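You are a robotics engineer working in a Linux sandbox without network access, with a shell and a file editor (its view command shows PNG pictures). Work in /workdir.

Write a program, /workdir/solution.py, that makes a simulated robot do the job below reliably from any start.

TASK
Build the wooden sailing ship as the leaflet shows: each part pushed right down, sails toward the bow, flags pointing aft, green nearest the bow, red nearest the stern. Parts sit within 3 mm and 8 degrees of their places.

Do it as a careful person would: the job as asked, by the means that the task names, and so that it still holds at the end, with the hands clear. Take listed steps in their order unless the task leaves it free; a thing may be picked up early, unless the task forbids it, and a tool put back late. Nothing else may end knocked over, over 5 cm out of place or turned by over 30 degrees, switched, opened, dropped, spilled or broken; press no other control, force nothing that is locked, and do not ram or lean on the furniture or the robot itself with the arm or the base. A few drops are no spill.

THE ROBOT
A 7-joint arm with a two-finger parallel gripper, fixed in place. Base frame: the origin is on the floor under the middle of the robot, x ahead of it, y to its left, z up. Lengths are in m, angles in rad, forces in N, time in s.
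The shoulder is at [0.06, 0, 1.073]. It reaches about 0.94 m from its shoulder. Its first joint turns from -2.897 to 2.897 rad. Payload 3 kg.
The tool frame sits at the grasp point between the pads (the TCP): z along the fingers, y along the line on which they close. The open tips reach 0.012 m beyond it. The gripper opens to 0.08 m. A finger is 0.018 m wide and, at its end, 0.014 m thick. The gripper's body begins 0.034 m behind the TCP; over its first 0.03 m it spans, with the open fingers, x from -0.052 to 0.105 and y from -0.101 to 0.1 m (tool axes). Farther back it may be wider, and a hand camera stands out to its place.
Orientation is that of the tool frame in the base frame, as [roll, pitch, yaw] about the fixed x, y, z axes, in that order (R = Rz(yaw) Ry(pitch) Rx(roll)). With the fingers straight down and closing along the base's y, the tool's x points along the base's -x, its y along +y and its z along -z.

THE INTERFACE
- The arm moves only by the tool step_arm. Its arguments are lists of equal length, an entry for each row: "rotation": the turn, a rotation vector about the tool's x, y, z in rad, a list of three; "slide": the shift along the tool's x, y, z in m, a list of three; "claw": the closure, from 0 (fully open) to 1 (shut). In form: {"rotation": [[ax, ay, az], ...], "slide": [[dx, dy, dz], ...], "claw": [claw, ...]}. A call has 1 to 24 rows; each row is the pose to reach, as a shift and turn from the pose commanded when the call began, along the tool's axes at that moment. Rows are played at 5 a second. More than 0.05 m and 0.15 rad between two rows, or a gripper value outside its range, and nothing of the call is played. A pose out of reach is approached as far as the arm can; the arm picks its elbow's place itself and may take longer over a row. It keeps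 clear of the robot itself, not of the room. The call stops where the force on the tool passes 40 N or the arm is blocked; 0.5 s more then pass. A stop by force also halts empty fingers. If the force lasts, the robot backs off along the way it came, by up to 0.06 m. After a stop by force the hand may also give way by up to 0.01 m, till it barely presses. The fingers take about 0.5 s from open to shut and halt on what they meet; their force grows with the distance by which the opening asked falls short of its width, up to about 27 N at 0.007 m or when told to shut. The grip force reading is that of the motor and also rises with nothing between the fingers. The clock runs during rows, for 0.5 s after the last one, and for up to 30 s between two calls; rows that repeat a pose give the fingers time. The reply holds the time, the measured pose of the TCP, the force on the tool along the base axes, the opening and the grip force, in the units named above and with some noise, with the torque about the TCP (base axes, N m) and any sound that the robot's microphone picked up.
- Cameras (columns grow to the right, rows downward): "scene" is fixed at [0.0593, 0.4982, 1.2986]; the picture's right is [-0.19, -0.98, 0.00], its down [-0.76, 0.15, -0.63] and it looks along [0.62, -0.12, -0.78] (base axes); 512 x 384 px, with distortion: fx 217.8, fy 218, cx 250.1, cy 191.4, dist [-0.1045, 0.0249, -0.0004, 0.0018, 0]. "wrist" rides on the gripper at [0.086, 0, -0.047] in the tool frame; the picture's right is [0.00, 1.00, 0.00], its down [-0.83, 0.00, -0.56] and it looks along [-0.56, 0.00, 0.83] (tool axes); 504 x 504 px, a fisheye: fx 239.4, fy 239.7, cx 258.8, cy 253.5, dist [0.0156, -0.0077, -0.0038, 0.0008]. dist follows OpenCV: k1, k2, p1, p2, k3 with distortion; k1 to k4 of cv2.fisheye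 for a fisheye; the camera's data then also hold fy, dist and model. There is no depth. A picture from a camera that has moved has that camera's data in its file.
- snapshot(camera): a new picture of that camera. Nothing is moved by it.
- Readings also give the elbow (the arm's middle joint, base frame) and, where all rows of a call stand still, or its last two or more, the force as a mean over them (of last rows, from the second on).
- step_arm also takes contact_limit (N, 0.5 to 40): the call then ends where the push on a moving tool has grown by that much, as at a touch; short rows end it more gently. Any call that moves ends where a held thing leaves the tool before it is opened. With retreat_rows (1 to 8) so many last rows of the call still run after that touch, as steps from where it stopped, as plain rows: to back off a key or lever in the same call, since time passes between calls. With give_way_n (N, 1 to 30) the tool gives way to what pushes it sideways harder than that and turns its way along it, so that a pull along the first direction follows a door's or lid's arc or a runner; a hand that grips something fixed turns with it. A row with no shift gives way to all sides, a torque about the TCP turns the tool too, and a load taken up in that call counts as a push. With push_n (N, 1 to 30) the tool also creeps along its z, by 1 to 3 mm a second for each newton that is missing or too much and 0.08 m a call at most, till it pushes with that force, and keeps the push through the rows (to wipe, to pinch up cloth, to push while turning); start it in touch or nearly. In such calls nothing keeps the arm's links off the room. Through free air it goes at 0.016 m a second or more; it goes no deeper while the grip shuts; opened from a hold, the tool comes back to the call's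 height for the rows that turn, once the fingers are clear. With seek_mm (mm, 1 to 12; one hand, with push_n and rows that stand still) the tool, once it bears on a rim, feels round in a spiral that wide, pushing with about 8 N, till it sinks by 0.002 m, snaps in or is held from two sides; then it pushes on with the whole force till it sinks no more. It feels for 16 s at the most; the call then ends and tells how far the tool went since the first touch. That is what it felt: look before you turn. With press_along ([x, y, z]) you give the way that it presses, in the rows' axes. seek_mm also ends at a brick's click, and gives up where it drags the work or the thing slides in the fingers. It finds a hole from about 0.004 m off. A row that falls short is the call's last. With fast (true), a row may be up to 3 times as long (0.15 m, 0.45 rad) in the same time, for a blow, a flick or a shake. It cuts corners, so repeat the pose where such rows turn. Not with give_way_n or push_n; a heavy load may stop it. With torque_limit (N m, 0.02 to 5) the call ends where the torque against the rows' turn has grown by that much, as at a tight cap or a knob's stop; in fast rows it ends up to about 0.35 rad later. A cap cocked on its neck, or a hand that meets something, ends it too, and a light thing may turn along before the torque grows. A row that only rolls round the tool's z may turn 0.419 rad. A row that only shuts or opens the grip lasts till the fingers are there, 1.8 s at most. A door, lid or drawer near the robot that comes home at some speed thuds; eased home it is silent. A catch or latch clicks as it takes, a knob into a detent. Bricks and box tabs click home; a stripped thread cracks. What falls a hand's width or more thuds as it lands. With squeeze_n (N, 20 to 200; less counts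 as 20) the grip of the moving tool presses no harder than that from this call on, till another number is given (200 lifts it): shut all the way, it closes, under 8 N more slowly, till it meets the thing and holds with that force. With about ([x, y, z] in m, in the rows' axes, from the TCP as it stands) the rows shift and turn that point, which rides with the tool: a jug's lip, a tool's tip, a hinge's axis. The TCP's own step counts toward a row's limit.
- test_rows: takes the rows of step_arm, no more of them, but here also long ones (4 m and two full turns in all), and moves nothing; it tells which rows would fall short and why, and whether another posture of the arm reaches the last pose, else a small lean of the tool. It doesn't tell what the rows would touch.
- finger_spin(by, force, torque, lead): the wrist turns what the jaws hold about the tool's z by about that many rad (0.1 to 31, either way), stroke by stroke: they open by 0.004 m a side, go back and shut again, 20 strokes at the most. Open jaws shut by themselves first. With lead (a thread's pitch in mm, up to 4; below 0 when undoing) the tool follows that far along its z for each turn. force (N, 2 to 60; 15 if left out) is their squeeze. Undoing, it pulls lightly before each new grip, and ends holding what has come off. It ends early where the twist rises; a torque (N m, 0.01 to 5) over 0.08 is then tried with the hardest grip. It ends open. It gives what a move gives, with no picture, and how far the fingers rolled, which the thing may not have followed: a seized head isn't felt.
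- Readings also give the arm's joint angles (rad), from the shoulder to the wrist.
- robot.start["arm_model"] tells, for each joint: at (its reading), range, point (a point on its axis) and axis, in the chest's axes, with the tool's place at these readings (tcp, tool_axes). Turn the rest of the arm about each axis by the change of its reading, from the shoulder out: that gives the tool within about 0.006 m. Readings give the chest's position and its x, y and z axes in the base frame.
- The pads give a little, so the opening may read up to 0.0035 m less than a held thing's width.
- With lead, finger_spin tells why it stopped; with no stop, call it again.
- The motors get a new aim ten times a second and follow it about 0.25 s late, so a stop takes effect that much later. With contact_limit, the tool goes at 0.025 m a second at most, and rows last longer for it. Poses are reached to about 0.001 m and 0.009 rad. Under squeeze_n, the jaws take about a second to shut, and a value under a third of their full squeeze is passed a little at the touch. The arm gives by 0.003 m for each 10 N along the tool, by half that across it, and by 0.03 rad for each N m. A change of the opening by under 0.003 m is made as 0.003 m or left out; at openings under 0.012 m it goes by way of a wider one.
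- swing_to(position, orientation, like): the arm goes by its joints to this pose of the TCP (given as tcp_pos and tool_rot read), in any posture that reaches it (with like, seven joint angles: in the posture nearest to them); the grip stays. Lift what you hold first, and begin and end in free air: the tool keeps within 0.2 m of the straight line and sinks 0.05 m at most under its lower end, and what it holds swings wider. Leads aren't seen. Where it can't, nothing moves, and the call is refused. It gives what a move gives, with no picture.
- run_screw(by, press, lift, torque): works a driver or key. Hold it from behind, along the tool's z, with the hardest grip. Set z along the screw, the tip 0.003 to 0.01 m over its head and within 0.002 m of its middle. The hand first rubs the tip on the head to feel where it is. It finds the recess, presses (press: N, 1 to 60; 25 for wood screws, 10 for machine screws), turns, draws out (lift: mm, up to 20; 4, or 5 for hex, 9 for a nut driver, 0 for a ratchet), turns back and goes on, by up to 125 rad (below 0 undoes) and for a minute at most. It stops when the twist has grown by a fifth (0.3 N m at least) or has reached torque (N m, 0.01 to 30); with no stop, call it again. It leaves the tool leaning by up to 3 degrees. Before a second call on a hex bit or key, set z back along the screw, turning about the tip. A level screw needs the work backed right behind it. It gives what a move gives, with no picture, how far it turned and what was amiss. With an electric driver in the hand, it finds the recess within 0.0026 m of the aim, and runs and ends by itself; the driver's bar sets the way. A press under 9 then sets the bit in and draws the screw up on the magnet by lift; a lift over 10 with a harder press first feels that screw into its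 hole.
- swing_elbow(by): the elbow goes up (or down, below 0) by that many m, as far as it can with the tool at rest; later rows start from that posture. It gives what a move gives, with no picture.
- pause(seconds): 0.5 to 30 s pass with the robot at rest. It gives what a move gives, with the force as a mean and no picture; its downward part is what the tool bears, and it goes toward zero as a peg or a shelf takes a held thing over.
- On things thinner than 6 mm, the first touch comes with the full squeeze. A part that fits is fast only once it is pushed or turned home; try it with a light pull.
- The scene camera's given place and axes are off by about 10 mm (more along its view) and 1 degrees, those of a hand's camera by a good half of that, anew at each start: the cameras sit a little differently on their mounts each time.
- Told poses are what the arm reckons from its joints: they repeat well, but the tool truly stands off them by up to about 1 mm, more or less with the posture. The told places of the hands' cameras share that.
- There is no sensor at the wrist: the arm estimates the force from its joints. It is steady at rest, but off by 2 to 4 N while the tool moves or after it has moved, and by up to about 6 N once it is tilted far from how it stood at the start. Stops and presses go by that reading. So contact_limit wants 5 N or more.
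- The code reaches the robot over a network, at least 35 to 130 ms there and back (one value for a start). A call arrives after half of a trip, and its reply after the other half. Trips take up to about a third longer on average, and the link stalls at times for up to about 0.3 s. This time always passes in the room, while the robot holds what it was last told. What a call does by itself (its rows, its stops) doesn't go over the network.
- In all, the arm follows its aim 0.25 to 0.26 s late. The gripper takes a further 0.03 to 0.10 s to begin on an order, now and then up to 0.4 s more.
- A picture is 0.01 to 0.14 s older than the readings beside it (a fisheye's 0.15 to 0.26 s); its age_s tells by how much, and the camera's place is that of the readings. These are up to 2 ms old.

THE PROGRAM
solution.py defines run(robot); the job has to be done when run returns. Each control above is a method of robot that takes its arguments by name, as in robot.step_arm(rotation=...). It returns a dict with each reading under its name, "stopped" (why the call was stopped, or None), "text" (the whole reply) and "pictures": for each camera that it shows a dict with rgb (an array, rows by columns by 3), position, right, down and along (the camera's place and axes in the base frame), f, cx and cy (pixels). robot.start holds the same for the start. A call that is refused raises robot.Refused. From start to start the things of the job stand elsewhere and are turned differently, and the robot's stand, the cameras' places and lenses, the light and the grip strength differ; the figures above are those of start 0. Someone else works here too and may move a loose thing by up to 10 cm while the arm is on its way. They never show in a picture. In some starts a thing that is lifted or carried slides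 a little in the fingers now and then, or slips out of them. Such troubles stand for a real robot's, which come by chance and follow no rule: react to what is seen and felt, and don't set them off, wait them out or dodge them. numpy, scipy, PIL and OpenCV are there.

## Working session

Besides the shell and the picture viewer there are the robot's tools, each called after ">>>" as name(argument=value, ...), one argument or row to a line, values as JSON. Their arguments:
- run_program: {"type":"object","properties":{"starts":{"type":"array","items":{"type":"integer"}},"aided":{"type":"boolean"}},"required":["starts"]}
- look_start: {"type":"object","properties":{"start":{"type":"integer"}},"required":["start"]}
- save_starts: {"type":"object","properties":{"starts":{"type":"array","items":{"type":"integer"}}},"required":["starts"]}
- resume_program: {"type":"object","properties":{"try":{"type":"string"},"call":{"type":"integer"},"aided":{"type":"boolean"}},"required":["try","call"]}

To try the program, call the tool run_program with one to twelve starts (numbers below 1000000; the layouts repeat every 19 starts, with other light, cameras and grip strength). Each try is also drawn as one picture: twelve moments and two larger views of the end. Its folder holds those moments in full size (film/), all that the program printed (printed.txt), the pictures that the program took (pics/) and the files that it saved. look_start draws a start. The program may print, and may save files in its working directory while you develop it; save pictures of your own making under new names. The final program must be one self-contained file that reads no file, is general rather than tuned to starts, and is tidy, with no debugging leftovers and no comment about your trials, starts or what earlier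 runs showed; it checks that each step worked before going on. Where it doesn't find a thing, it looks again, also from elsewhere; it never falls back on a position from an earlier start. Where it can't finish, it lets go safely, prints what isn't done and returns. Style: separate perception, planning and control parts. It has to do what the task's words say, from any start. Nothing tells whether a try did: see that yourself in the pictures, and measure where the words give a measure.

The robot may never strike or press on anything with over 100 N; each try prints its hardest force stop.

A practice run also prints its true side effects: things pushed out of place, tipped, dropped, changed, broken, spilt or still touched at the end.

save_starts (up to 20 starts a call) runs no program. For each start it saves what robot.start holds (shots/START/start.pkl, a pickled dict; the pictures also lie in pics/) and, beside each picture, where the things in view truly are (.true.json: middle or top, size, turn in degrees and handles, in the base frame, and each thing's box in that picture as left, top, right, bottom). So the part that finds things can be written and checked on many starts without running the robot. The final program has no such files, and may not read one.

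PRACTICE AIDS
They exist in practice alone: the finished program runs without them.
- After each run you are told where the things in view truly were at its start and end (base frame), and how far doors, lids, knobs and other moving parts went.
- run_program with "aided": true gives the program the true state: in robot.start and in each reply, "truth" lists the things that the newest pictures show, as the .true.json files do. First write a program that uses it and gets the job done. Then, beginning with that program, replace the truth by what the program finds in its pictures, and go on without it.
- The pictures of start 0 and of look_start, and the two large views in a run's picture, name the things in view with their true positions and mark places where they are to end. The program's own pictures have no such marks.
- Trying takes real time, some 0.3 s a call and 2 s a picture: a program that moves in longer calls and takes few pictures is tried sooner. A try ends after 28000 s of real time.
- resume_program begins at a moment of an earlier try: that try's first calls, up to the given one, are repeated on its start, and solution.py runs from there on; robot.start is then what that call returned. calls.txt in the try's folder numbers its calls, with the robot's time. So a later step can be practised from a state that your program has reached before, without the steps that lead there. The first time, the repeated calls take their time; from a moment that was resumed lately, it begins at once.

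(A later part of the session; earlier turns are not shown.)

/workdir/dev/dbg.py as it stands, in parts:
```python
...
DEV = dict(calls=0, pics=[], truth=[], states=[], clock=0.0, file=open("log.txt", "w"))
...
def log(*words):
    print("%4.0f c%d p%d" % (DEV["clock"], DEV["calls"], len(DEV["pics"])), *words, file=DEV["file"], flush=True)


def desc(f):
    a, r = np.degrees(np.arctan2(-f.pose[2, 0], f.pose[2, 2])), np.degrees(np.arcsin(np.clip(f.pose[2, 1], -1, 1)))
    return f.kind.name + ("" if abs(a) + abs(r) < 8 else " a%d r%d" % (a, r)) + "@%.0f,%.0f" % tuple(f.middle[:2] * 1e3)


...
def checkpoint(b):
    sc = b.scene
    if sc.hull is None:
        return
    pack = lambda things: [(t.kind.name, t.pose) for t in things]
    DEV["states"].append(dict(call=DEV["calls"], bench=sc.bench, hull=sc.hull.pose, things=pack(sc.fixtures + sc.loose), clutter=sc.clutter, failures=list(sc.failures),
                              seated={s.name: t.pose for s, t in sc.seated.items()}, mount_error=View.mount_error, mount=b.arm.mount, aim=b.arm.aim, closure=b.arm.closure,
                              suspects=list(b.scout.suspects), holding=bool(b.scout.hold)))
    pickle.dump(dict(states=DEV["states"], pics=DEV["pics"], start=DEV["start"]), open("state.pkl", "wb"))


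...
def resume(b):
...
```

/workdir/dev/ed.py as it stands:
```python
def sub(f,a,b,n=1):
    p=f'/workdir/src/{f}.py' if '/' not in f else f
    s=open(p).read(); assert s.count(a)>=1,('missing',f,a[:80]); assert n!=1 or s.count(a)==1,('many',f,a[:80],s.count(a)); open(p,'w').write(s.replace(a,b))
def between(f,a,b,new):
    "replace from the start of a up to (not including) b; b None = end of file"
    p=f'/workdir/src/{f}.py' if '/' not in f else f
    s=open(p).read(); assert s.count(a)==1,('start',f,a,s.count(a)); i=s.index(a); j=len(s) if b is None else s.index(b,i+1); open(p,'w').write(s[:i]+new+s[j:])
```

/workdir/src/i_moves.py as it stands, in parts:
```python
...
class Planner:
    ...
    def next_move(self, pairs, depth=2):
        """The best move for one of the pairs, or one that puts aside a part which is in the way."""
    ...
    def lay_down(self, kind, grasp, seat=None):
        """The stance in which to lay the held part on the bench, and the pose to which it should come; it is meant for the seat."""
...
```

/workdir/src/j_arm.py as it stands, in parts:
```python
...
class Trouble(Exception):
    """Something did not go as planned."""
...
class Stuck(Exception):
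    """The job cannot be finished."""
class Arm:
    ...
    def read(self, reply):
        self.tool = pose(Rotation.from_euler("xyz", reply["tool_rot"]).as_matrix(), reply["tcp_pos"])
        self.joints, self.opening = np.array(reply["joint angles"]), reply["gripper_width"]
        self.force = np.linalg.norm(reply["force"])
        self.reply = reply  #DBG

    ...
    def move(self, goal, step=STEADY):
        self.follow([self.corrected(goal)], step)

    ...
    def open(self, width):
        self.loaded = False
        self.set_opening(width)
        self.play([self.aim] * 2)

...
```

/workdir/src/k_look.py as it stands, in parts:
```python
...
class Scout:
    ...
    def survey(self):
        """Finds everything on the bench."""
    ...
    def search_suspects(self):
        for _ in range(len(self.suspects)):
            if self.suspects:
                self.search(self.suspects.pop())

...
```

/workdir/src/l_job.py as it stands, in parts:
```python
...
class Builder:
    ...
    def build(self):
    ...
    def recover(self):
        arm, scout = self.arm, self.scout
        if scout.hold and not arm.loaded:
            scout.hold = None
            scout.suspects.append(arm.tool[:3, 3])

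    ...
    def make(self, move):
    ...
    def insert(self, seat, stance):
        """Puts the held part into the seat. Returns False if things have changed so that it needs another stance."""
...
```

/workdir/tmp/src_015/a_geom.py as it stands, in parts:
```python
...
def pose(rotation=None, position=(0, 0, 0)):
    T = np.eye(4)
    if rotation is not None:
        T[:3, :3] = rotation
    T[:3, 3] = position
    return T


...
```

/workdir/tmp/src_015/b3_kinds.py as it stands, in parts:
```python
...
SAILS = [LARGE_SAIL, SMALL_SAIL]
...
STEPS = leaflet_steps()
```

```bash
cd /workdir; cat dev/dbg.py dev/build.py dev/t_plan.py dev/why.py dev/lg.py
```

```text
import resource, os, pickle, time, traceback
np.set_printoptions(suppress=True, linewidth=200)
DEV = dict(calls=0, pics=[], truth=[], states=[], clock=0.0, file=open("log.txt", "w"))


def show(T):
    return "[%s|%s]" % (" ".join("%.1f" % x for x in T[:3, 3] * 1e3), " ".join("%.1f" % x for x in turn_vector(T[:3, :3]) / DEG))


def log(*words):
    print("%4.0f c%d p%d" % (DEV["clock"], DEV["calls"], len(DEV["pics"])), *words, file=DEV["file"], flush=True)


def desc(f):
    a, r = np.degrees(np.arctan2(-f.pose[2, 0], f.pose[2, 2])), np.degrees(np.arcsin(np.clip(f.pose[2, 1], -1, 1)))
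    return f.kind.name + ("" if abs(a) + abs(r) < 8 else " a%d r%d" % (a, r)) + "@%.0f,%.0f" % tuple(f.middle[:2] * 1e3)


def sound(reply):
    DEV["clock"] = reply.get("time_s", DEV["clock"])
    for line in reply["text"].split("\n"):
        if any(w in line for w in ("sound", "heard", "short", "thud", "click")):
            log("  SAYS", line[:200])


def keep(arm, reply):
    DEV["truth"] = reply.get("truth") or []
    DEV["pics"].append(dict(call=DEV["calls"], tool=arm.tool, opening=arm.opening, truth=DEV["truth"], joints=arm.joints))


def off_truth(thing):
    same = [t for t in DEV["truth"] if thing.kind.name in t["name"]]
    if not same:
        return ""
    t = min(same, key=lambda t: np.linalg.norm(thing.middle - t["centre"]))
    if np.linalg.norm(thing.middle - t["centre"]) > 0.04:
        return "T?"
    return "T(%s) y%.0f t%s/%.0f" % (" ".join("%.0f" % x for x in (np.array(t["centre"]) - thing.middle) * 1e3), (t["yaw"] - heading(thing.pose[:3, 0]) / DEG + 180) % 360 - 180, t["tilt"], np.arccos(min(1, thing.pose[2, 2])) / DEG)


class Counted:
    def __init__(self, robot):
        self.robot, self.start, self.Refused = robot, robot.start, robot.Refused

    def __getattr__(self, name):
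        def call(**kw):
            reply = getattr(self.robot, name)(**kw)
            DEV["calls"] += 1
            return reply
        return call


def checkpoint(b):
    sc = b.scene
    if sc.hull is None:
        return
    pack = lambda things: [(t.kind.name, t.pose) for t in things]
    DEV["states"].append(dict(call=DEV["calls"], bench=sc.bench, hull=sc.hull.pose, things=pack(sc.fixtures + sc.loose), clutter=sc.clutter, failures=list(sc.failures),
                              seated={s.name: t.pose for s, t in sc.seated.items()}, mount_error=View.mount_error, mount=b.arm.mount, aim=b.arm.aim, closure=b.arm.closure,
                              suspects=list(b.scout.suspects), holding=bool(b.scout.hold)))
    pickle.dump(dict(states=DEV["states"], pics=DEV["pics"], start=DEV["start"]), open("state.pkl", "wb"))


import fcntl


def gated(function):
    def call(*a, **k):
        while True:
            for n in range(3):
                f = open("/tmp/gate%d" % n, "w")
                try:
                    fcntl.flock(f, fcntl.LOCK_EX | fcntl.LOCK_NB)
                except OSError:
                    f.close()
                    continue
                try:
                    return function(*a, **k)
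                finally:
                    f.close()
            import select
            select.select([], [], [], 2)
    return call


Scout.discover = gated(Scout.discover)


def resume(b):
    if RESUME is None:
        return False
    s, sc = RESUME["state"], b.scene
    kinds = {k.name: k for k in RACKS + PARTS + [LEAFLET]}
    sc.bench, sc.hull, sc.failures = s["bench"], Thing(HULL, s["hull"]), s["failures"]
    sc.add([Thing(kinds[n], p) for n, p in s["things"]])
    sc.clutter = s["clutter"]
    sc.seated.update({seat: Thing(seat.kind, s["seated"][seat.name]) for seats in STEPS for seat in seats if seat.name in s["seated"]})
    sc.ever_filled.update(sc.seated)
    View.mount_error, b.arm.mount, b.arm.aim, b.arm.closure, b.scout.suspects = s["mount_error"], s["mount"], s["aim"], s["closure"], s["suspects"]
    return True


real_run = run


def run(robot):
    robot = Counted(robot)
    if RESUME is not None:
        robot.start = {**RESUME["start"], **{k: v for k, v in robot.start.items() if k != "pictures"}, "arm_model": RESUME["start"]["arm_model"]}
        DEV["calls"] = RESUME["state"]["call"]
    DEV["start"] = {k: v for k, v in robot.start.items() if k != "pictures"}
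    DEV["start"]["pictures"] = {"wrist": {k: v for k, v in robot.start["pictures"]["wrist"].items() if k != "rgb"}}
    log(os.getcwd(), os.cpu_count(), os.path.exists("/workdir/src"))
    try:
        real_run(robot)
    except Exception:
        log(traceback.format_exc())
        print(traceback.format_exc()[-600:])
import sys,glob,pickle,base64,zlib,re
ORDER=['a_geom','b_shape','b2_parts','b3_kinds','c_cam','d_fit','e_find','e2_room','e3_track','f_kin','g_grasp','h_plan','i_moves','j_arm','k_look','l_job']
def source(): return '\n\n\n'.join(open(f'/workdir/src/{f}.py').read().strip('\n') for f in ORDER)+'\n'
if __name__=='__main__':
    s=source()
    if sys.argv[1:2]==['final']:
        s=''.join(l for l in s.splitlines(True) if not l.rstrip().endswith('#DBG')).replace('          scout.survey()','        scout.survey()')
    else:
        res='None'
        if len(sys.argv)>2:
            d=pickle.load(open(glob.glob(f'/workdir/runs/{sys.argv[1]}*/state.pkl')[0],'rb'))
            st=[x for x in d['states'] if x['call']==int(sys.argv[2])][0]
            res='pickle.loads(zlib.decompress(base64.b64decode(%r)))'%base64.b64encode(zlib.compress(pickle.dumps(dict(state=st,start=d['start']))))
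        s+=open('/workdir/dev/dbg.py').read()+'\nimport zlib, base64\nRESUME = '+res+'\n'
    compile(s,'solution.py','exec'); open('/workdir/solution.py','w').write(s); print(len(s.splitlines()),'lines')
import sys; sys.path.insert(0,'/workdir/dev')
from data import *
def scene_of(k):
    seed,k=divmod(k,19)
    m,h,b,l=pickle.load(open('/workdir/dev/room.pkl','rb'))[k]
    sc=Scene(); sc.bench=b; sc.hull=Thing(HULL,h); F=found(k)
    sc.clutter=pickle.load(open(f'/workdir/tmp/clutter_{k}.pkl','rb')); sc.add([Thing(LEAFLET,l)]+F)
    for f in sc.loose:
        if f.pose[2,2]>0.99 and abs(f.lowest-.74)<.004: f.pose=upright(f.pose)
    if seed:
        rng=np.random.default_rng(seed*19+k); free=[f for f in sc.loose if f.pose[2,2]>0.99 and abs(f.lowest-.74)<.004]
        for attempt in range(200):
            a,b2=rng.choice(len(free),2); A,B=free[a],free[b2]; old=A.pose,B.pose; pa,pb=A.middle,B.middle
            for f,p in ((A,pb),(B,pa)):
                R=turn(EZ*rng.uniform(0,7)); f.pose=pose(R,(*(p-R@f.shape.middle)[:2],f.pose[2,3]))
            if any(o.clearance(apply(f.pose,f.shape.rough)).min()<0.012 for f in (A,B) for o in neighbours(f,sc.things,0.02)): B.pose=old[1]; A.pose=old[0]
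    r,s=RUN[k]; st=pickle.load(open(f'/workdir/runs/{r:03d}_start{s}/views.pkl','rb'))['start']
    return sc,Planner(Kinematics(st),sc)
def desc(f):
    a,r=np.degrees(np.arctan2(-f.pose[2,0],f.pose[2,2])),np.degrees(np.arcsin(np.clip(f.pose[2,1],-1,1)))
    return f.kind.name+('' if abs(a)+abs(r)<8 else ' a%d r%d'%(a,r))
HOOK=None
def simulate(k):
    sc,P=scene_of(k); t=time.time(); out=[]; n=0
    for step in STEPS:
        prepared=False
        for it in range(14):
            seats=[s for s in step if s not in sc.seated]
            if not seats: break
            sc.caution=1.0; t1=time.time(); m=NO_MOVE if prepared else P.precaution(seats); tag='pre'
            if not m.thing: m=P.move_toward(seats); tag='aside'; out+=['TIGHT']*(sc.caution<1); prepared=True
            if not m.thing and HOOK: HOOK(sc,P,seats)
            if not m.thing: out.append('FAIL '+seats[0].name+str([desc(f) for f in sc.loose if f.kind is seats[0].kind])); sc.loose=[f for f in sc.loose if f.kind is not seats[0].kind]; break
            f=m.thing; d=desc(f); n+=1
            if m.direct:
                sc.remove(f); sc.seated[m.seat]=Thing(f.kind,P.seat_poses(m.seat)[0])
                if m.cost>3.5: out.append('%s direct %.1f'%(d,m.cost))
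            elif m.stance.width==0:
                f.pose=tipping_push(f)[0]; out.append('nudge %s %.1f'%(d,m.cost))
            else:
                sc.remove(f); st,at=P.lay_down(f.kind,m.stance.grasp,m.seat)
                if st is None: out.append('NOLAY '+d); continue
                f.pose=at; sc.add([f]); out.append('%s %s w%.0f->%s %.1f t%.0f'%('regrasp' if m.seat else tag,d,m.stance.width*1e3,desc(f)[len(f.kind.name):],m.cost,time.time()-t1))
        for s in step: sc.seated.setdefault(s,Thing(s.kind,P.seat_poses(s)[0]))
    print(k,'t%.0f'%(time.time()-t),n,'; '.join(out),flush=True)
if __name__=='__main__':
  for k in eval(sys.argv[1]): simulate(k)
import sys; sys.path.insert(0,'/workdir/dev')
import t_plan
from t_plan import *
def why(P,f,without=(),rough=None):
    sc=P.scene; site=P.pick_site(f,without,grasps=rough); c=site.grasps.costs+site.bounds[0]; o=np.argsort(c); o=o[np.isfinite(c[o])]
    o=o[::max(1,len(o)//300)]; J,OK=P.kin.solve(site.tools[0,o]) if len(o) else ([],[]); R=collections.Counter(); best={}
    B=[(t.kind.name,apply(t.pose,t.shape.rough)) for t in sc.things if t is not f and t not in without]+[('clutter',sc.clutter)]
    B=[(n,p[np.linalg.norm(p-f.middle,axis=1)<0.3]) for n,p in B]; B=[(n,p) for n,p in B if len(p)]
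    for k,j,ok in zip(o,J,OK):
        l=P.kin.links(j[None])[0]
        if not ok: R['ik']+=1; continue
        T=site.tools[0,k]; w=site.grasps.widths[k]; why=[]
        for n,p in B:
            q=apply(inverse(T),p).astype(np.float32)
            if hand_room(q,w,np.outer(RISE,T[2,:3]))<=0:
                pal=min(PALM.clearance(q-r*T[2,:3]).min() for r in RISE)
                why.append(n+(':palm' if pal<0.004 else ':finger')); best[why[-1]]=max(best.get(why[-1],-1),round(float(pal)*1e3))
            if np.linalg.norm(p[::5,None]-l,axis=2).min()<LINK_RADIUS+0.005: why.append(n+':link')
        R[','.join(sorted(set(why))) or ('ok' if site.stance(k) else 'own/way')]+=1
    l=inverse(sc.hull.pose)@f.pose
    return '%s at %s yaw %d r%.2f n%d %s'%(desc(f),(l[:2,3]*1e3).round(),heading(l[:3,1])/DEG-90,np.linalg.norm(f.middle[:2]-[.06,0]),len(o),R.most_common(3))
if __name__=='__main__':
  for k in eval(sys.argv[1]):
    sc,P=scene_of(k)
    for f in sc.loose:
        if f.pose[2,2]>0.99 and abs(f.lowest-.74)<.004: f.pose=upright(f.pose)
    for f in sc.loose:
        if not P.best_pick(P.pick_site(f,sc.loose))[0]:
            t=time.time(); g=rough_grasps(f); t1=time.time()-t; st,c=P.best_pick(P.pick_site(f,sc.loose,rough=g)); c2=P.best_pick(P.pick_site(f,rough=g))[1]
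            if st and c<2.5: pass
            elif st: print(k,desc(f),'c %.1f/%.1f g%.1f n%d t%.1f %.1f'%(c,c2,st.grasp.costs[0],len(g),t1,time.time()-t),'axis',st.grasp.poses[0,:3,1].round(2),'tilt %d'%(np.arccos(-st.tool[2,2])/DEG),flush=True)
            else: print(k,'FAIL',why(P,f,sc.loose,g),flush=True)
import sys,glob,re
"usage: lg.py RUN [START [c0 c1]]: unusual events (all lines between calls c0 and c1)"
run=int(sys.argv[1]); start=sys.argv[2] if len(sys.argv)>2 else '*'
def short(l):
    l=re.sub(r'^ *\d+ c(\d+) p(\d+) +',r'\1/\2 ',l); l=l.replace('-0.0','0').replace('0.0 ','0 ').replace('0.0|','0|').replace('0.0]','0]')
    return re.sub(' +',' ',l).replace(' at the ',' ').replace(' in the ',' ').replace('small sail','ss').replace('large sail','ls')[:190]
for d in sorted(glob.glob(f'/workdir/runs/{run:03d}_start{start}')):
    L=open(d+'/log.txt').read().split('\n'); print('==',d.split('/')[-1],[short(l) for l in L if 'checkpoint' in l][-1:], open(d+'/printed.txt').read()[-90:].replace('\n',' ') if glob.glob(d+'/printed.txt') else '')
    move=None
    for l in L:
        m=re.match(r' *\d+ c(\d+) p(\d+) +(\S+) ?(.*)',l)
        if not m:
            if 'Error' in l: print(l[:200])
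            continue
        c,w,r=int(m[1]),m[3],m[4]
        if w=='checkpoint': continue
        if len(sys.argv)>3:
            if int(sys.argv[3])<=c<=int(sys.argv[4]): print(short(l))
            continue
        if w=='MOVE': move=l; continue
        f=[float(x) for x in re.findall(r'(?<![\d.])0\.\d\d(?!\d)',r)[:1]]
        odd=w in('TROUBLE','BLOCKED','TOUCH','UNSEAT','miss','tipped','STOP','SLID','SHORT','SAYS','search','audit') or (w=='found' and (c>70 or 'lacking []' not in r)) or (w=='hull' and 'again' in r)
        odd|=w in('seen','held','laid','base','sits','pinch') and bool(f) and f[0]<{'sits':.3,'base':.3}.get(w,.45)
        if w=='press':
            s=float(r.split()[2]); odd=s>2.2 or s<-3
        if odd:
            if move: print(short(move)); move=None
            print('  ',short(l))
```

```bash
cd /workdir; export OMP_NUM_THREADS=1; (timeout 550 python dev/t_plan.py "[2,5,7,9]" > tmp/p1.txt 2>&1 &) ; timeout 550 python dev/t_plan.py "[12,15,16,17]" > tmp/p2.txt 2>&1; sleep 5; cat tmp/p1.txt tmp/p2.txt | cut -c1-700
```

```text
2 t67 25 regrasp lifeboat w63-> 4.8 t14; regrasp helm w11-> 4.5 t6; nudge small sail a-179 r0 7.1; small sail a90 r0 direct 5.2; nudge small sail a178 r0 10.4; regrasp small sail a89 r0 w18-> a89 r0 9.9 t11; small sail a89 r0 direct 5.8; yellow flag direct 3.7
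5 t68 23 helm direct 5.8; regrasp lifeboat w39-> 5.0 t7; regrasp small sail a-90 r32 w21-> a-89 r32 12.1 t5; nudge small sail a-89 r32 5.0; yellow flag direct 4.7; green flag direct 6.8
7 t101 25 regrasp cannon w16-> 9.1 t15; regrasp large sail a-51 r0 w18-> a-49 r0 8.3 t5; nudge small sail a-90 r-32 5.9; regrasp small sail a-27 r0 w19-> a-42 r0 9.6 t8; yellow flag direct 4.1; regrasp red flag w31-> 6.6 t9
9 t60 23 regrasp helm w23-> 5.6 t8; regrasp large sail a-51 r0 w18-> a-49 r0 7.5 t11; regrasp large sail a-90 r0 w20-> a-49 r0 11.6 t10; small sail a-26 r0 direct 3.8; green flag direct 4.8
12 t94 27 aside large sail w18-> a-49 r0 6.9 t7; regrasp cannon w31-> 5.0 t10; regrasp cannon w24-> 7.2 t11; regrasp large sail a179 r0 w27-> a-179 r-2 14.8 t5; nudge large sail a-179 r-2 8.1; regrasp large sail a89 r0 w18-> a89 r0 8.3 t15; large sail a89 r0 direct 6.4; small sail a-43 r0 direct 3.9; regrasp small sail a-42 r0 w18-> a-42 r0 7.7 t9
15 t117 28 regrasp helm w25-> 5.2 t7; pre topmast w8-> 10.4 t38; pre red flag w27-> 6.7 t29; regrasp cannon w32-> 5.4 t4; nudge large sail a-179 r0 8.6; large sail a90 r0 direct 5.1; nudge small sail a-179 r0 7.3; small sail a90 r0 direct 3.7; regrasp small sail a-42 r0 w29-> a-42 r0 8.5 t4; regrasp green flag w15-> 5.6 t3
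16 t58 22 regrasp small sail a-90 r0 w20-> a-42 r0 11.3 t4; regrasp red flag w30-> 5.8 t8
17 t113 28 aside large sail w18-> a-49 r0 6.4 t5; regrasp cannon w35-> 4.8 t6; regrasp cannon w27-> 5.8 t7; pre topmast w8-> 4.2 t45; large sail a-49 r0 direct 3.7; regrasp large sail a-51 r0 w22-> a-49 r0 9.7 t7; large sail a-49 r0 direct 3.8; regrasp small sail a-178 r0 w19-> a-179 r0 10.4 t8; nudge small sail a-179 r0 6.1; small sail a89 r0 direct 5.7; regrasp green flag w27-> 5.3 t8
```

```bash
cd /workdir
cat > dev/m_sails.py <<'E'


def build_sails(self):
    scout, sc = self.scout, self.scene
    if not resume(self):
        scout.survey()
    done = []
    self.insert = lambda seat, stance: (_ for _ in ()).throw(Trouble("would insert now"))
    for _ in range(14):
        try:
            checkpoint(self)
            bad = [t for t in sc.loose if t.kind in SAILS and not (t.pose[2, 0] > 0 and t.pose[2, 2] > 0.5) and t.pose[2, 2] < 0.8 and t not in done]
            if scout.hold:
                self.lay_down()
            elif scout.suspects:
                scout.search_suspects()
            elif bad:
                seat = [s for seats in STEPS for s in seats if s.kind is bad[0].kind][1]
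                for sc.caution in (1.0, 0.1):
                    if (move := self.planner.next_move([(bad[0], seat)])).thing:
                        break
                if not move.thing or move.direct:
                    log("DONE" if move.thing else "NOMOVE", desc(bad[0]), move.cost)
                    done.append(bad[0])
                else:
                    self.make(move)
            else:
                return
        except Trouble as trouble:
            log("TROUBLE", trouble)
            self.recover()


Builder.build = build_sails
E
python - <<'E'
import sys; sys.path.insert(0,'dev')
from ed import *
s=open('dev/build.py').read()
s=s.replace("s+=open('/workdir/dev/dbg.py').read()+","s+=open('/workdir/dev/dbg.py').read()+(open('/workdir/dev/m_%s.py'%os.environ['MODE']).read() if 'MODE' in os.environ else '')+'\\nLIMIT = %s\\n'%os.environ.get('LIMIT',55)+").replace("import sys,","import os,sys,")
open('dev/build.py','w').write(s)
s=open('dev/dbg.py').read()
s=s.replace('''    log("checkpoint cpu''','''    DEV.setdefault("t0", os.path.getmtime("state.pkl"))
    if os.path.getmtime("state.pkl") - DEV["t0"] > 60 * LIMIT and not DEV.get("over"):
        DEV["over"] = True
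        raise Stuck("the practice time is over")
    log("checkpoint cpu''')
open('dev/dbg.py','w').write(s)
E
MODE=sails LIMIT=20 python dev/build.py
```

```text
2843 lines
```

>>> run_program(
  starts=[59,69,72,55,81,64,47,54],
  aided=true,
)

```text
start 59: the program ran to its end; ended at 504 s after 292 calls; force stops 0; side effects: none; picture: runs/019_start59/film.png
truly, at the start (base frame, m): ship hull middle [0.427, 0.492, 0.791], turned -45.0 degrees; ship cabin middle [0.19, 0.432, 0.759], turned 163.0 degrees; ship helm middle [0.514, 0.605, 0.759], turned 90.0 degrees; lifeboat middle [0.37, 0.381, 0.748], turned 141.0 degrees; model cannon middle [0.337, 0.305, 0.751], turned -113.0 degrees; model cannon middle [0.451, 0.261, 0.751], turned -170.0 degrees; short mast middle [0.226, 0.766, 0.803], turned -68.0 degrees; large sail middle [0.069, 0.694, 0.784], turned -55.0 degrees; topmast middle [0.659, 0.459, 0.783], turned 115.0 degrees; small sail middle [0.358, 0.196, 0.761], turned 110.0 degrees; red flag middle [0.409, 0.304, 0.758], turned -11.0 degrees; long mast middle [0.207, 0.813, 0.813], turned -68.0 degrees; large sail middle [0.1, 0.649, 0.784], turned -55.0 degrees; topmast middle [0.702, 0.29, 0.783], turned 83.0 degrees; small sail middle [0.517, 0.147, 0.779], turned -34.0 degrees; yellow flag middle [0.208, 0.566, 0.758], turned -90.0 degrees
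truly, at the end (base frame, m): ship hull middle [0.427, 0.492, 0.791], turned -45.0 degrees; ship cabin middle [0.19, 0.432, 0.759], turned 163.0 degrees; ship helm middle [0.514, 0.605, 0.759], turned 90.0 degrees; lifeboat middle [0.37, 0.381, 0.748], turned 141.0 degrees; model cannon middle [0.337, 0.305, 0.751], turned -113.0 degrees; model cannon middle [0.451, 0.261, 0.751], turned -170.0 degrees; short mast middle [0.226, 0.766, 0.803], turned -68.0 degrees; large sail middle [0.069, 0.694, 0.784], turned -55.0 degrees; topmast middle [0.659, 0.459, 0.783], turned 115.0 degrees; small sail middle [0.352, 0.213, 0.761], turned 111.0 degrees; red flag middle [0.409, 0.304, 0.758], turned -11.0 degrees; long mast middle [0.207, 0.813, 0.813], turned -68.0 degrees; large sail middle [0.1, 0.649, 0.784], turned -55.0 degrees; topmast middle [0.702, 0.29, 0.783], turned 83.0 degrees; small sail middle [0.517, 0.147, 0.779], turned -34.0 degrees; yellow flag middle [0.208, 0.566, 0.758], turned -90.0 degrees
Not fitted: cabin, lifeboat, helm, cannon to starboard, cannon to port, short mast at the bow, long mast in the middle, short mast at the stern, large sail at the bow, large sail in the middle, large sail at the stern, topmast at the bow, topmast in the middle, topmast at the stern, small sail at the bow, small sail in the middle, small sail at the stern, green flag, yellow flag, red flag

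start 69: the program ran to its end; ended at 236 s after 136 calls; force stops 0; side effects: none; picture: runs/019_start69/film.png
truly, at the start (base frame, m): ship hull middle [0.52, 0.542, 0.791], turned -51.0 degrees; ship cabin middle [0.312, 0.493, 0.759], turned 47.0 degrees; ship helm middle [0.22, 0.476, 0.759], turned 28.0 degrees; lifeboat middle [0.241, 0.652, 0.748], turned 175.0 degrees; model cannon middle [0.501, 0.157, 0.751], turned -49.0 degrees; model cannon middle [0.493, 0.424, 0.751], turned -180.0 degrees; short mast middle [0.312, 0.791, 0.803], turned -33.0 degrees; large sail middle [0.109, 0.762, 0.766], turned 151.0 degrees; topmast middle [0.712, 0.357, 0.783], turned 4.0 degrees; small sail middle [0.488, 0.247, 0.748], turned 107.0 degrees; red flag middle [0.411, 0.471, 0.758], turned -135.0 degrees; long mast middle [0.27, 0.819, 0.813], turned -33.0 degrees; large sail middle [0.156, 0.63, 0.784], turned -35.0 degrees; topmast middle [0.561, 0.094, 0.783], turned -135.0 degrees; small sail middle [0.614, 0.171, 0.779], turned -45.0 degrees; yellow flag middle [0.286, 0.427, 0.758], turned -164.0 degrees
truly, at the end (base frame, m): ship hull middle [0.52, 0.542, 0.791], turned -51.0 degrees; ship cabin middle [0.312, 0.493, 0.759], turned 47.0 degrees; ship helm middle [0.22, 0.476, 0.759], turned 28.0 degrees; lifeboat middle [0.241, 0.652, 0.748], turned 175.0 degrees; model cannon middle [0.501, 0.157, 0.751], turned -49.0 degrees; model cannon middle [0.493, 0.424, 0.751], turned -180.0 degrees; short mast middle [0.312, 0.791, 0.803], turned -33.0 degrees; large sail middle [0.742, 0.252, 0.765], turned -90.0 degrees; topmast middle [0.712, 0.357, 0.783], turned 4.0 degrees; small sail middle [0.488, 0.247, 0.748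], turned 107.0 degrees; red flag middle [0.411, 0.471, 0.758], turned -135.0 degrees; long mast middle [0.27, 0.819, 0.813], turned -33.0 degrees; large sail middle [0.156, 0.63, 0.784], turned -35.0 degrees; topmast middle [0.561, 0.094, 0.783], turned -135.0 degrees; small sail middle [0.614, 0.171, 0.779], turned -45.0 degrees; yellow flag middle [0.286, 0.427, 0.758], turned -164.0 degrees
Not fitted: cabin, lifeboat, helm, cannon to starboard, cannon to port, short mast at the bow, long mast in the middle, short mast at the stern, large sail at the bow, large sail in the middle, large sail at the stern, topmast at the bow, topmast in the middle, topmast at the stern, small sail at the bow, small sail in the middle, small sail at the stern, green flag, yellow flag, red flag

start 72: the program ran to its end; ended at 298 s after 171 calls; force stops 1, the hardest at 40 N; side effects: none; picture: runs/019_start72/film.png
truly, at the start (base frame, m): ship hull middle [0.453, 0.409, 0.791], turned -45.0 degrees; ship cabin middle [0.164, 0.444, 0.759], turned 102.0 degrees; ship helm middle [0.424, 0.257, 0.759], turned 114.0 degrees; lifeboat middle [0.245, 0.318, 0.748], turned -148.0 degrees; model cannon middle [0.476, 0.241, 0.751], turned 54.0 degrees; model cannon middle [0.676, 0.226, 0.751], turned -169.0 degrees; short mast middle [0.268, 0.671, 0.803], turned -72.0 degrees; large sail middle [0.132, 0.689, 0.766], turned -167.0 degrees; topmast middle [0.378, 0.303, 0.783], turned -143.0 degrees; small sail middle [0.365, 0.159, 0.761], turned 103.0 degrees; red flag middle [0.398, 0.353, 0.758], turned -50.0 degrees; long mast middle [0.253, 0.718, 0.813], turned -72.0 degrees; large sail middle [0.042, 0.531, 0.784], turned -27.0 degrees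; topmast middle [0.616, 0.406, 0.783], turned -153.0 degrees; small sail middle [0.554, 0.086, 0.779], turned -33.0 degrees; yellow flag middle [0.237, 0.486, 0.758], turned -130.0 degrees
truly, at the end (base frame, m): ship hull middle [0.453, 0.409, 0.791], turned -45.0 degrees; ship cabin middle [0.164, 0.444, 0.759], turned 102.0 degrees; ship helm middle [0.426, 0.254, 0.759], turned 122.0 degrees; lifeboat middle [0.245, 0.318, 0.748], turned -148.0 degrees; model cannon middle [0.476, 0.241, 0.751], turned 54.0 degrees; model cannon middle [0.676, 0.226, 0.751], turned -169.0 degrees; short mast middle [0.268, 0.671, 0.803], turned -72.0 degrees; large sail middle [0.691, 0.331, 0.766], turned 179.0 degrees; topmast middle [0.322, 0.351, 0.751], turned 14.0 degrees; small sail middle [0.39, 0.259, 0.761], turned 119.0 degrees; red flag middle [0.398, 0.353, 0.758], turned -50.0 degrees; long mast middle [0.253, 0.718, 0.813], turned -72.0 degrees; large sail middle [0.042, 0.531, 0.784], turned -27.0 degrees; topmast middle [0.616, 0.406, 0.783], turned -153.0 degrees; small sail middle [0.554, 0.086, 0.779], turned -33.0 degrees; yellow flag middle [0.237, 0.486, 0.758], turned -130.0 degrees
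Not fitted: cabin, lifeboat, helm, cannon to starboard, cannon to port, short mast at the bow, long mast in the middle, short mast at the stern, large sail at the bow, large sail in the middle, large sail at the stern, topmast at the bow, topmast in the middle, topmast at the stern, small sail at the bow, small sail in the middle, small sail at the stern, green flag, yellow flag, red flag

start 55: the program ran to its end; ended at 327 s after 191 calls; force stops 0; side effects: none; picture: runs/019_start55/film.png
truly, at the start (base frame, m): ship hull middle [0.504, 0.514, 0.791], turned -44.0 degrees; ship cabin middle [0.232, 0.437, 0.759], turned 2.0 degrees; ship helm middle [0.485, 0.296, 0.759], turned -143.0 degrees; lifeboat middle [0.148, 0.534, 0.748], turned 33.0 degrees; model cannon middle [0.426, 0.389, 0.751], turned 21.0 degrees; model cannon middle [0.763, 0.378, 0.751], turned 154.0 degrees; short mast middle [0.291, 0.786, 0.803], turned -52.0 degrees; large sail middle [0.165, 0.71, 0.747], turned 127.0 degrees; topmast middle [0.671, 0.247, 0.783], turned 148.0 degrees; small sail middle [0.545, 0.312, 0.748], turned 47.0 degrees; red flag middle [0.389, 0.276, 0.758], turned 114.0 degrees; long mast middle [0.26, 0.825, 0.813], turned -52.0 degrees; large sail middle [0.188, 0.608, 0.784], turned -30.0 degrees; topmast middle [0.853, 0.367, 0.783], turned -136.0 degrees; small sail middle [0.517, 0.16, 0.761], turned 42.0 degrees; yellow flag middle [0.325, 0.412, 0.758], turned 156.0 degrees
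truly, at the end (base frame, m): ship hull middle [0.504, 0.514, 0.791], turned -44.0 degrees; ship cabin middle [0.232, 0.437, 0.759], turned 2.0 degrees; ship helm middle [0.485, 0.296, 0.759], turned -143.0 degrees; lifeboat middle [0.148, 0.534, 0.748], turned 33.0 degrees; model cannon middle [0.426, 0.389, 0.751], turned 21.0 degrees; model cannon middle [0.763, 0.378, 0.751], turned 154.0 degrees; short mast middle [0.291, 0.786, 0.803], turned -52.0 degrees; large sail middle [0.165, 0.71, 0.747], turned 127.0 degrees; topmast middle [0.671, 0.247, 0.783], turned 148.0 degrees; small sail middle [0.545, 0.312, 0.748], turned 47.0 degrees; red flag middle [0.389, 0.276, 0.758], turned 114.0 degrees; long mast middle [0.26, 0.825, 0.813], turned -52.0 degrees; large sail middle [0.188, 0.608, 0.784], turned -30.0 degrees; topmast middle [0.853, 0.367, 0.783], turned -136.0 degrees; small sail middle [0.773, 0.251, 0.761], turned -31.0 degrees; yellow flag middle [0.325, 0.412, 0.758], turned 156.0 degrees
Not fitted: cabin, lifeboat, helm, cannon to starboard, cannon to port, short mast at the bow, long mast in the middle, short mast at the stern, large sail at the bow, large sail in the middle, large sail at the stern, topmast at the bow, topmast in the middle, topmast at the stern, small sail at the bow, small sail in the middle, small sail at the stern, green flag, yellow flag, red flag

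start 81: the program ran to its end; ended at 173 s after 111 calls; force stops 0; side effects: none; picture: runs/019_start81/film.png
truly, at the start (base frame, m): ship hull middle [0.38, 0.467, 0.791], turned -45.0 degrees; ship cabin middle [0.166, 0.419, 0.759], turned 42.0 degrees; ship helm middle [0.41, 0.608, 0.759], turned 75.0 degrees; lifeboat middle [0.486, 0.513, 0.748], turned -88.0 degrees; model cannon middle [0.34, 0.319, 0.751], turned -178.0 degrees; model cannon middle [0.597, 0.323, 0.751], turned -34.0 degrees; short mast middle [0.186, 0.784, 0.803], turned -33.0 degrees; large sail middle [0.014, 0.688, 0.784], turned -38.0 degrees; topmast middle [0.471, 0.046, 0.783], turned -131.0 degrees; small sail middle [0.328, 0.249, 0.748], turned -135.0 degrees; red flag middle [0.239, 0.354, 0.758], turned -153.0 degrees; long mast middle [0.144, 0.811, 0.813], turned -33.0 degrees; large sail middle [0.058, 0.654, 0.784], turned -38.0 degrees; topmast middle [0.549, 0.423, 0.783], turned 44.0 degrees; small sail middle [0.479, 0.184, 0.779], turned -57.0 degrees; yellow flag middle [0.231, 0.447, 0.758], turned 170.0 degrees
truly, at the end (base frame, m): ship hull middle [0.38, 0.467, 0.791], turned -45.0 degrees; ship cabin middle [0.166, 0.419, 0.759], turned 42.0 degrees; ship helm middle [0.41, 0.608, 0.759], turned 75.0 degrees; lifeboat middle [0.486, 0.513, 0.748], turned -88.0 degrees; model cannon middle [0.34, 0.319, 0.751], turned -178.0 degrees; model cannon middle [0.597, 0.323, 0.751], turned -34.0 degrees; short mast middle [0.186, 0.784, 0.803], turned -33.0 degrees; large sail middle [0.014, 0.688, 0.784], turned -38.0 degrees; topmast middle [0.471, 0.046, 0.783], turned -131.0 degrees; small sail middle [0.328, 0.249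, 0.748], turned -135.0 degrees; red flag middle [0.239, 0.354, 0.758], turned -153.0 degrees; long mast middle [0.144, 0.811, 0.813], turned -33.0 degrees; large sail middle [0.058, 0.654, 0.784], turned -38.0 degrees; topmast middle [0.549, 0.423, 0.783], turned 44.0 degrees; small sail middle [0.479, 0.184, 0.779], turned -57.0 degrees; yellow flag middle [0.231, 0.447, 0.758], turned 170.0 degrees
Not fitted: cabin, lifeboat, helm, cannon to starboard, cannon to port, short mast at the bow, long mast in the middle, short mast at the stern, large sail at the bow, large sail in the middle, large sail at the stern, topmast at the bow, topmast in the middle, topmast at the stern, small sail at the bow, small sail in the middle, small sail at the stern, green flag, yellow flag, red flag

start 64: the program ran to its end; ended at 229 s after 124 calls; force stops 0; side effects: none; picture: runs/019_start64/film.png
truly, at the start (base frame, m): ship hull middle [0.534, 0.456, 0.791], turned -45.0 degrees; ship cabin middle [0.649, 0.482, 0.759], turned -47.0 degrees; ship helm middle [0.439, 0.223, 0.759], turned -164.0 degrees; lifeboat middle [0.457, 0.306, 0.748], turned 174.0 degrees; model cannon middle [0.814, 0.445, 0.751], turned 141.0 degrees; model cannon middle [0.375, 0.357, 0.751], turned -177.0 degrees; short mast middle [0.315, 0.728, 0.803], turned -59.0 degrees; large sail middle [0.192, 0.636, 0.784], turned -61.0 degrees; topmast middle [0.603, 0.079, 0.783], turned -131.0 degrees; small sail middle [0.572, 0.205, 0.754], turned -154.0 degrees; red flag middle [0.599, 0.286, 0.758], turned 119.0 degrees; long mast middle [0.289, 0.771, 0.813], turned -59.0 degrees; large sail middle [0.218, 0.588, 0.784], turned -61.0 degrees; topmast middle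 [0.765, 0.284, 0.783], turned 162.0 degrees; small sail middle [0.649, 0.147, 0.779], turned -53.0 degrees; yellow flag middle [0.386, 0.458, 0.758], turned -30.0 degrees
truly, at the end (base frame, m): ship hull middle [0.534, 0.456, 0.791], turned -45.0 degrees; ship cabin middle [0.649, 0.482, 0.759], turned -47.0 degrees; ship helm middle [0.439, 0.223, 0.759], turned -164.0 degrees; lifeboat middle [0.457, 0.306, 0.748], turned 174.0 degrees; model cannon middle [0.814, 0.445, 0.751], turned 141.0 degrees; model cannon middle [0.375, 0.357, 0.751], turned -177.0 degrees; short mast middle [0.315, 0.728, 0.803], turned -59.0 degrees; large sail middle [0.192, 0.636, 0.784], turned -61.0 degrees; topmast middle [0.603, 0.079, 0.783], turned -131.0 degrees; small sail middle [0.572, 0.205, 0.754], turned -154.0 degrees; red flag middle [0.599, 0.286, 0.758], turned 119.0 degrees; long mast middle [0.289, 0.771, 0.813], turned -59.0 degrees; large sail middle [0.218, 0.588, 0.784], turned -61.0 degrees; topmast middle [0.765, 0.284, 0.783], turned 162.0 degrees; small sail middle [0.649, 0.147, 0.779], turned -53.0 degrees; yellow flag middle [0.386, 0.458, 0.758], turned -30.0 degrees
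Not fitted: cabin, lifeboat, helm, cannon to starboard, cannon to port, short mast at the bow, long mast in the middle, short mast at the stern, large sail at the bow, large sail in the middle, large sail at the stern, topmast at the bow, topmast in the middle, topmast at the stern, small sail at the bow, small sail in the middle, small sail at the stern, green flag, yellow flag, red flag

start 47: the program ran to its end; ended at 175 s after 100 calls; force stops 0; side effects: none; picture: runs/019_start47/film.png
truly, at the start (base frame, m): ship hull middle [0.467, 0.549, 0.791], turned 146.0 degrees; ship cabin middle [0.176, 0.455, 0.759], turned -58.0 degrees; ship helm middle [0.285, 0.566, 0.759], turned 21.0 degrees; lifeboat middle [0.266, 0.335, 0.748], turned 73.0 degrees; model cannon middle [0.52, 0.306, 0.751], turned 93.0 degrees; model cannon middle [0.354, 0.223, 0.751], turned 113.0 degrees; short mast middle [0.197, 0.8, 0.803], turned -75.0 degrees; large sail middle [-0.008, 0.661, 0.761], turned 173.0 degrees; topmast middle [0.325, 0.494, 0.783], turned 12.0 degrees; small sail middle [0.42, 0.231, 0.748], turned -111.0 degrees; red flag middle [0.324, 0.292, 0.758], turned -81.0 degrees; long mast middle [0.185, 0.848, 0.813], turned -75.0 degrees; large sail middle [0.088, 0.678, 0.784], turned -34.0 degrees; topmast middle [0.468, 0.129, 0.783], turned -122.0 degrees; small sail middle [0.61, 0.254, 0.748], turned -129.0 degrees; yellow flag middle [0.244, 0.496, 0.758], turned -64.0 degrees
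truly, at the end (base frame, m): ship hull middle [0.467, 0.549, 0.791], turned 146.0 degrees; ship cabin middle [0.176, 0.455, 0.759], turned -58.0 degrees; ship helm middle [0.285, 0.566, 0.759], turned 21.0 degrees; lifeboat middle [0.266, 0.335, 0.748], turned 73.0 degrees; model cannon middle [0.52, 0.306, 0.751], turned 93.0 degrees; model cannon middle [0.354, 0.223, 0.751], turned 113.0 degrees; short mast middle [0.197, 0.8, 0.803], turned -75.0 degrees; large sail middle [0.708, 0.34, 0.747], turned 133.0 degrees; topmast middle [0.325, 0.494, 0.783], turned 12.0 degrees; small sail middle [0.42, 0.231, 0.748], turned -111.0 degrees; red flag middle [0.324, 0.292, 0.758], turned -81.0 degrees; long mast middle [0.185, 0.848, 0.813], turned -75.0 degrees; large sail middle [0.088, 0.678, 0.784], turned -34.0 degrees; topmast middle [0.468, 0.129, 0.783], turned -122.0 degrees; small sail middle [0.61, 0.254, 0.748], turned -129.0 degrees; yellow flag middle [0.244, 0.496, 0.758], turned -64.0 degrees
Not fitted: cabin, lifeboat, helm, cannon to starboard, cannon to port, short mast at the bow, long mast in the middle, short mast at the stern, large sail at the bow, large sail in the middle, large sail at the stern, topmast at the bow, topmast in the middle, topmast at the stern, small sail at the bow, small sail in the middle, small sail at the stern, green flag, yellow flag, red flag

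start 54: the program ran to its end; ended at 191 s after 114 calls; force stops 0; side effects: none; picture: runs/019_start54/film.png
truly, at the start (base frame, m): ship hull middle [0.628, 0.434, 0.791], turned -37.0 degrees; ship cabin middle [0.476, 0.689, 0.759], turned 78.0 degrees; ship helm middle [0.462, 0.243, 0.759], turned -53.0 degrees; lifeboat middle [0.431, 0.35, 0.748], turned 111.0 degrees; model cannon middle [0.349, 0.396, 0.751], turned -2.0 degrees; model cannon middle [0.317, 0.366, 0.751], turned -125.0 degrees; short mast middle [0.316, 0.698, 0.803], turned -35.0 degrees; large sail middle [0.137, 0.666, 0.784], turned -34.0 degrees; topmast middle [0.495, 0.305, 0.783], turned 49.0 degrees; small sail middle [0.629, 0.24, 0.761], turned -63.0 degrees; red flag middle [0.608, 0.305, 0.758], turned -57.0 degrees; long mast middle [0.275, 0.727, 0.813], turned -35.0 degrees; large sail middle [0.182, 0.635, 0.784], turned -34.0 degrees; topmast middle [0.832, 0.209, 0.783], turned 177.0 degrees; small sail middle [0.675, 0.154, 0.779], turned -63.0 degrees; yellow flag middle [0.426, 0.469, 0.758], turned 12.0 degrees
truly, at the end (base frame, m): ship hull middle [0.628, 0.434, 0.791], turned -37.0 degrees; ship cabin middle [0.476, 0.689, 0.759], turned 78.0 degrees; ship helm middle [0.462, 0.243, 0.759], turned -53.0 degrees; lifeboat middle [0.431, 0.35, 0.748], turned 111.0 degrees; model cannon middle [0.349, 0.396, 0.751], turned -2.0 degrees; model cannon middle [0.317, 0.366, 0.751], turned -125.0 degrees; short mast middle [0.316, 0.698, 0.803], turned -35.0 degrees; large sail middle [0.137, 0.666, 0.784], turned -34.0 degrees; topmast middle [0.495, 0.305, 0.783], turned 49.0 degrees; small sail middle [0.564, 0.201, 0.748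], turned 117.0 degrees; red flag middle [0.608, 0.305, 0.758], turned -57.0 degrees; long mast middle [0.275, 0.727, 0.813], turned -35.0 degrees; large sail middle [0.182, 0.635, 0.784], turned -34.0 degrees; topmast middle [0.832, 0.209, 0.783], turned 177.0 degrees; small sail middle [0.692, 0.139, 0.779], turned -69.0 degrees; yellow flag middle [0.426, 0.469, 0.758], turned 12.0 degrees
Not fitted: cabin, lifeboat, helm, cannon to starboard, cannon to port, short mast at the bow, long mast in the middle, short mast at the stern, large sail at the bow, large sail in the middle, large sail at the stern, topmast at the bow, topmast in the middle, topmast at the stern, small sail at the bow, small sail in the middle, small sail at the stern, green flag, yellow flag, red flag
```

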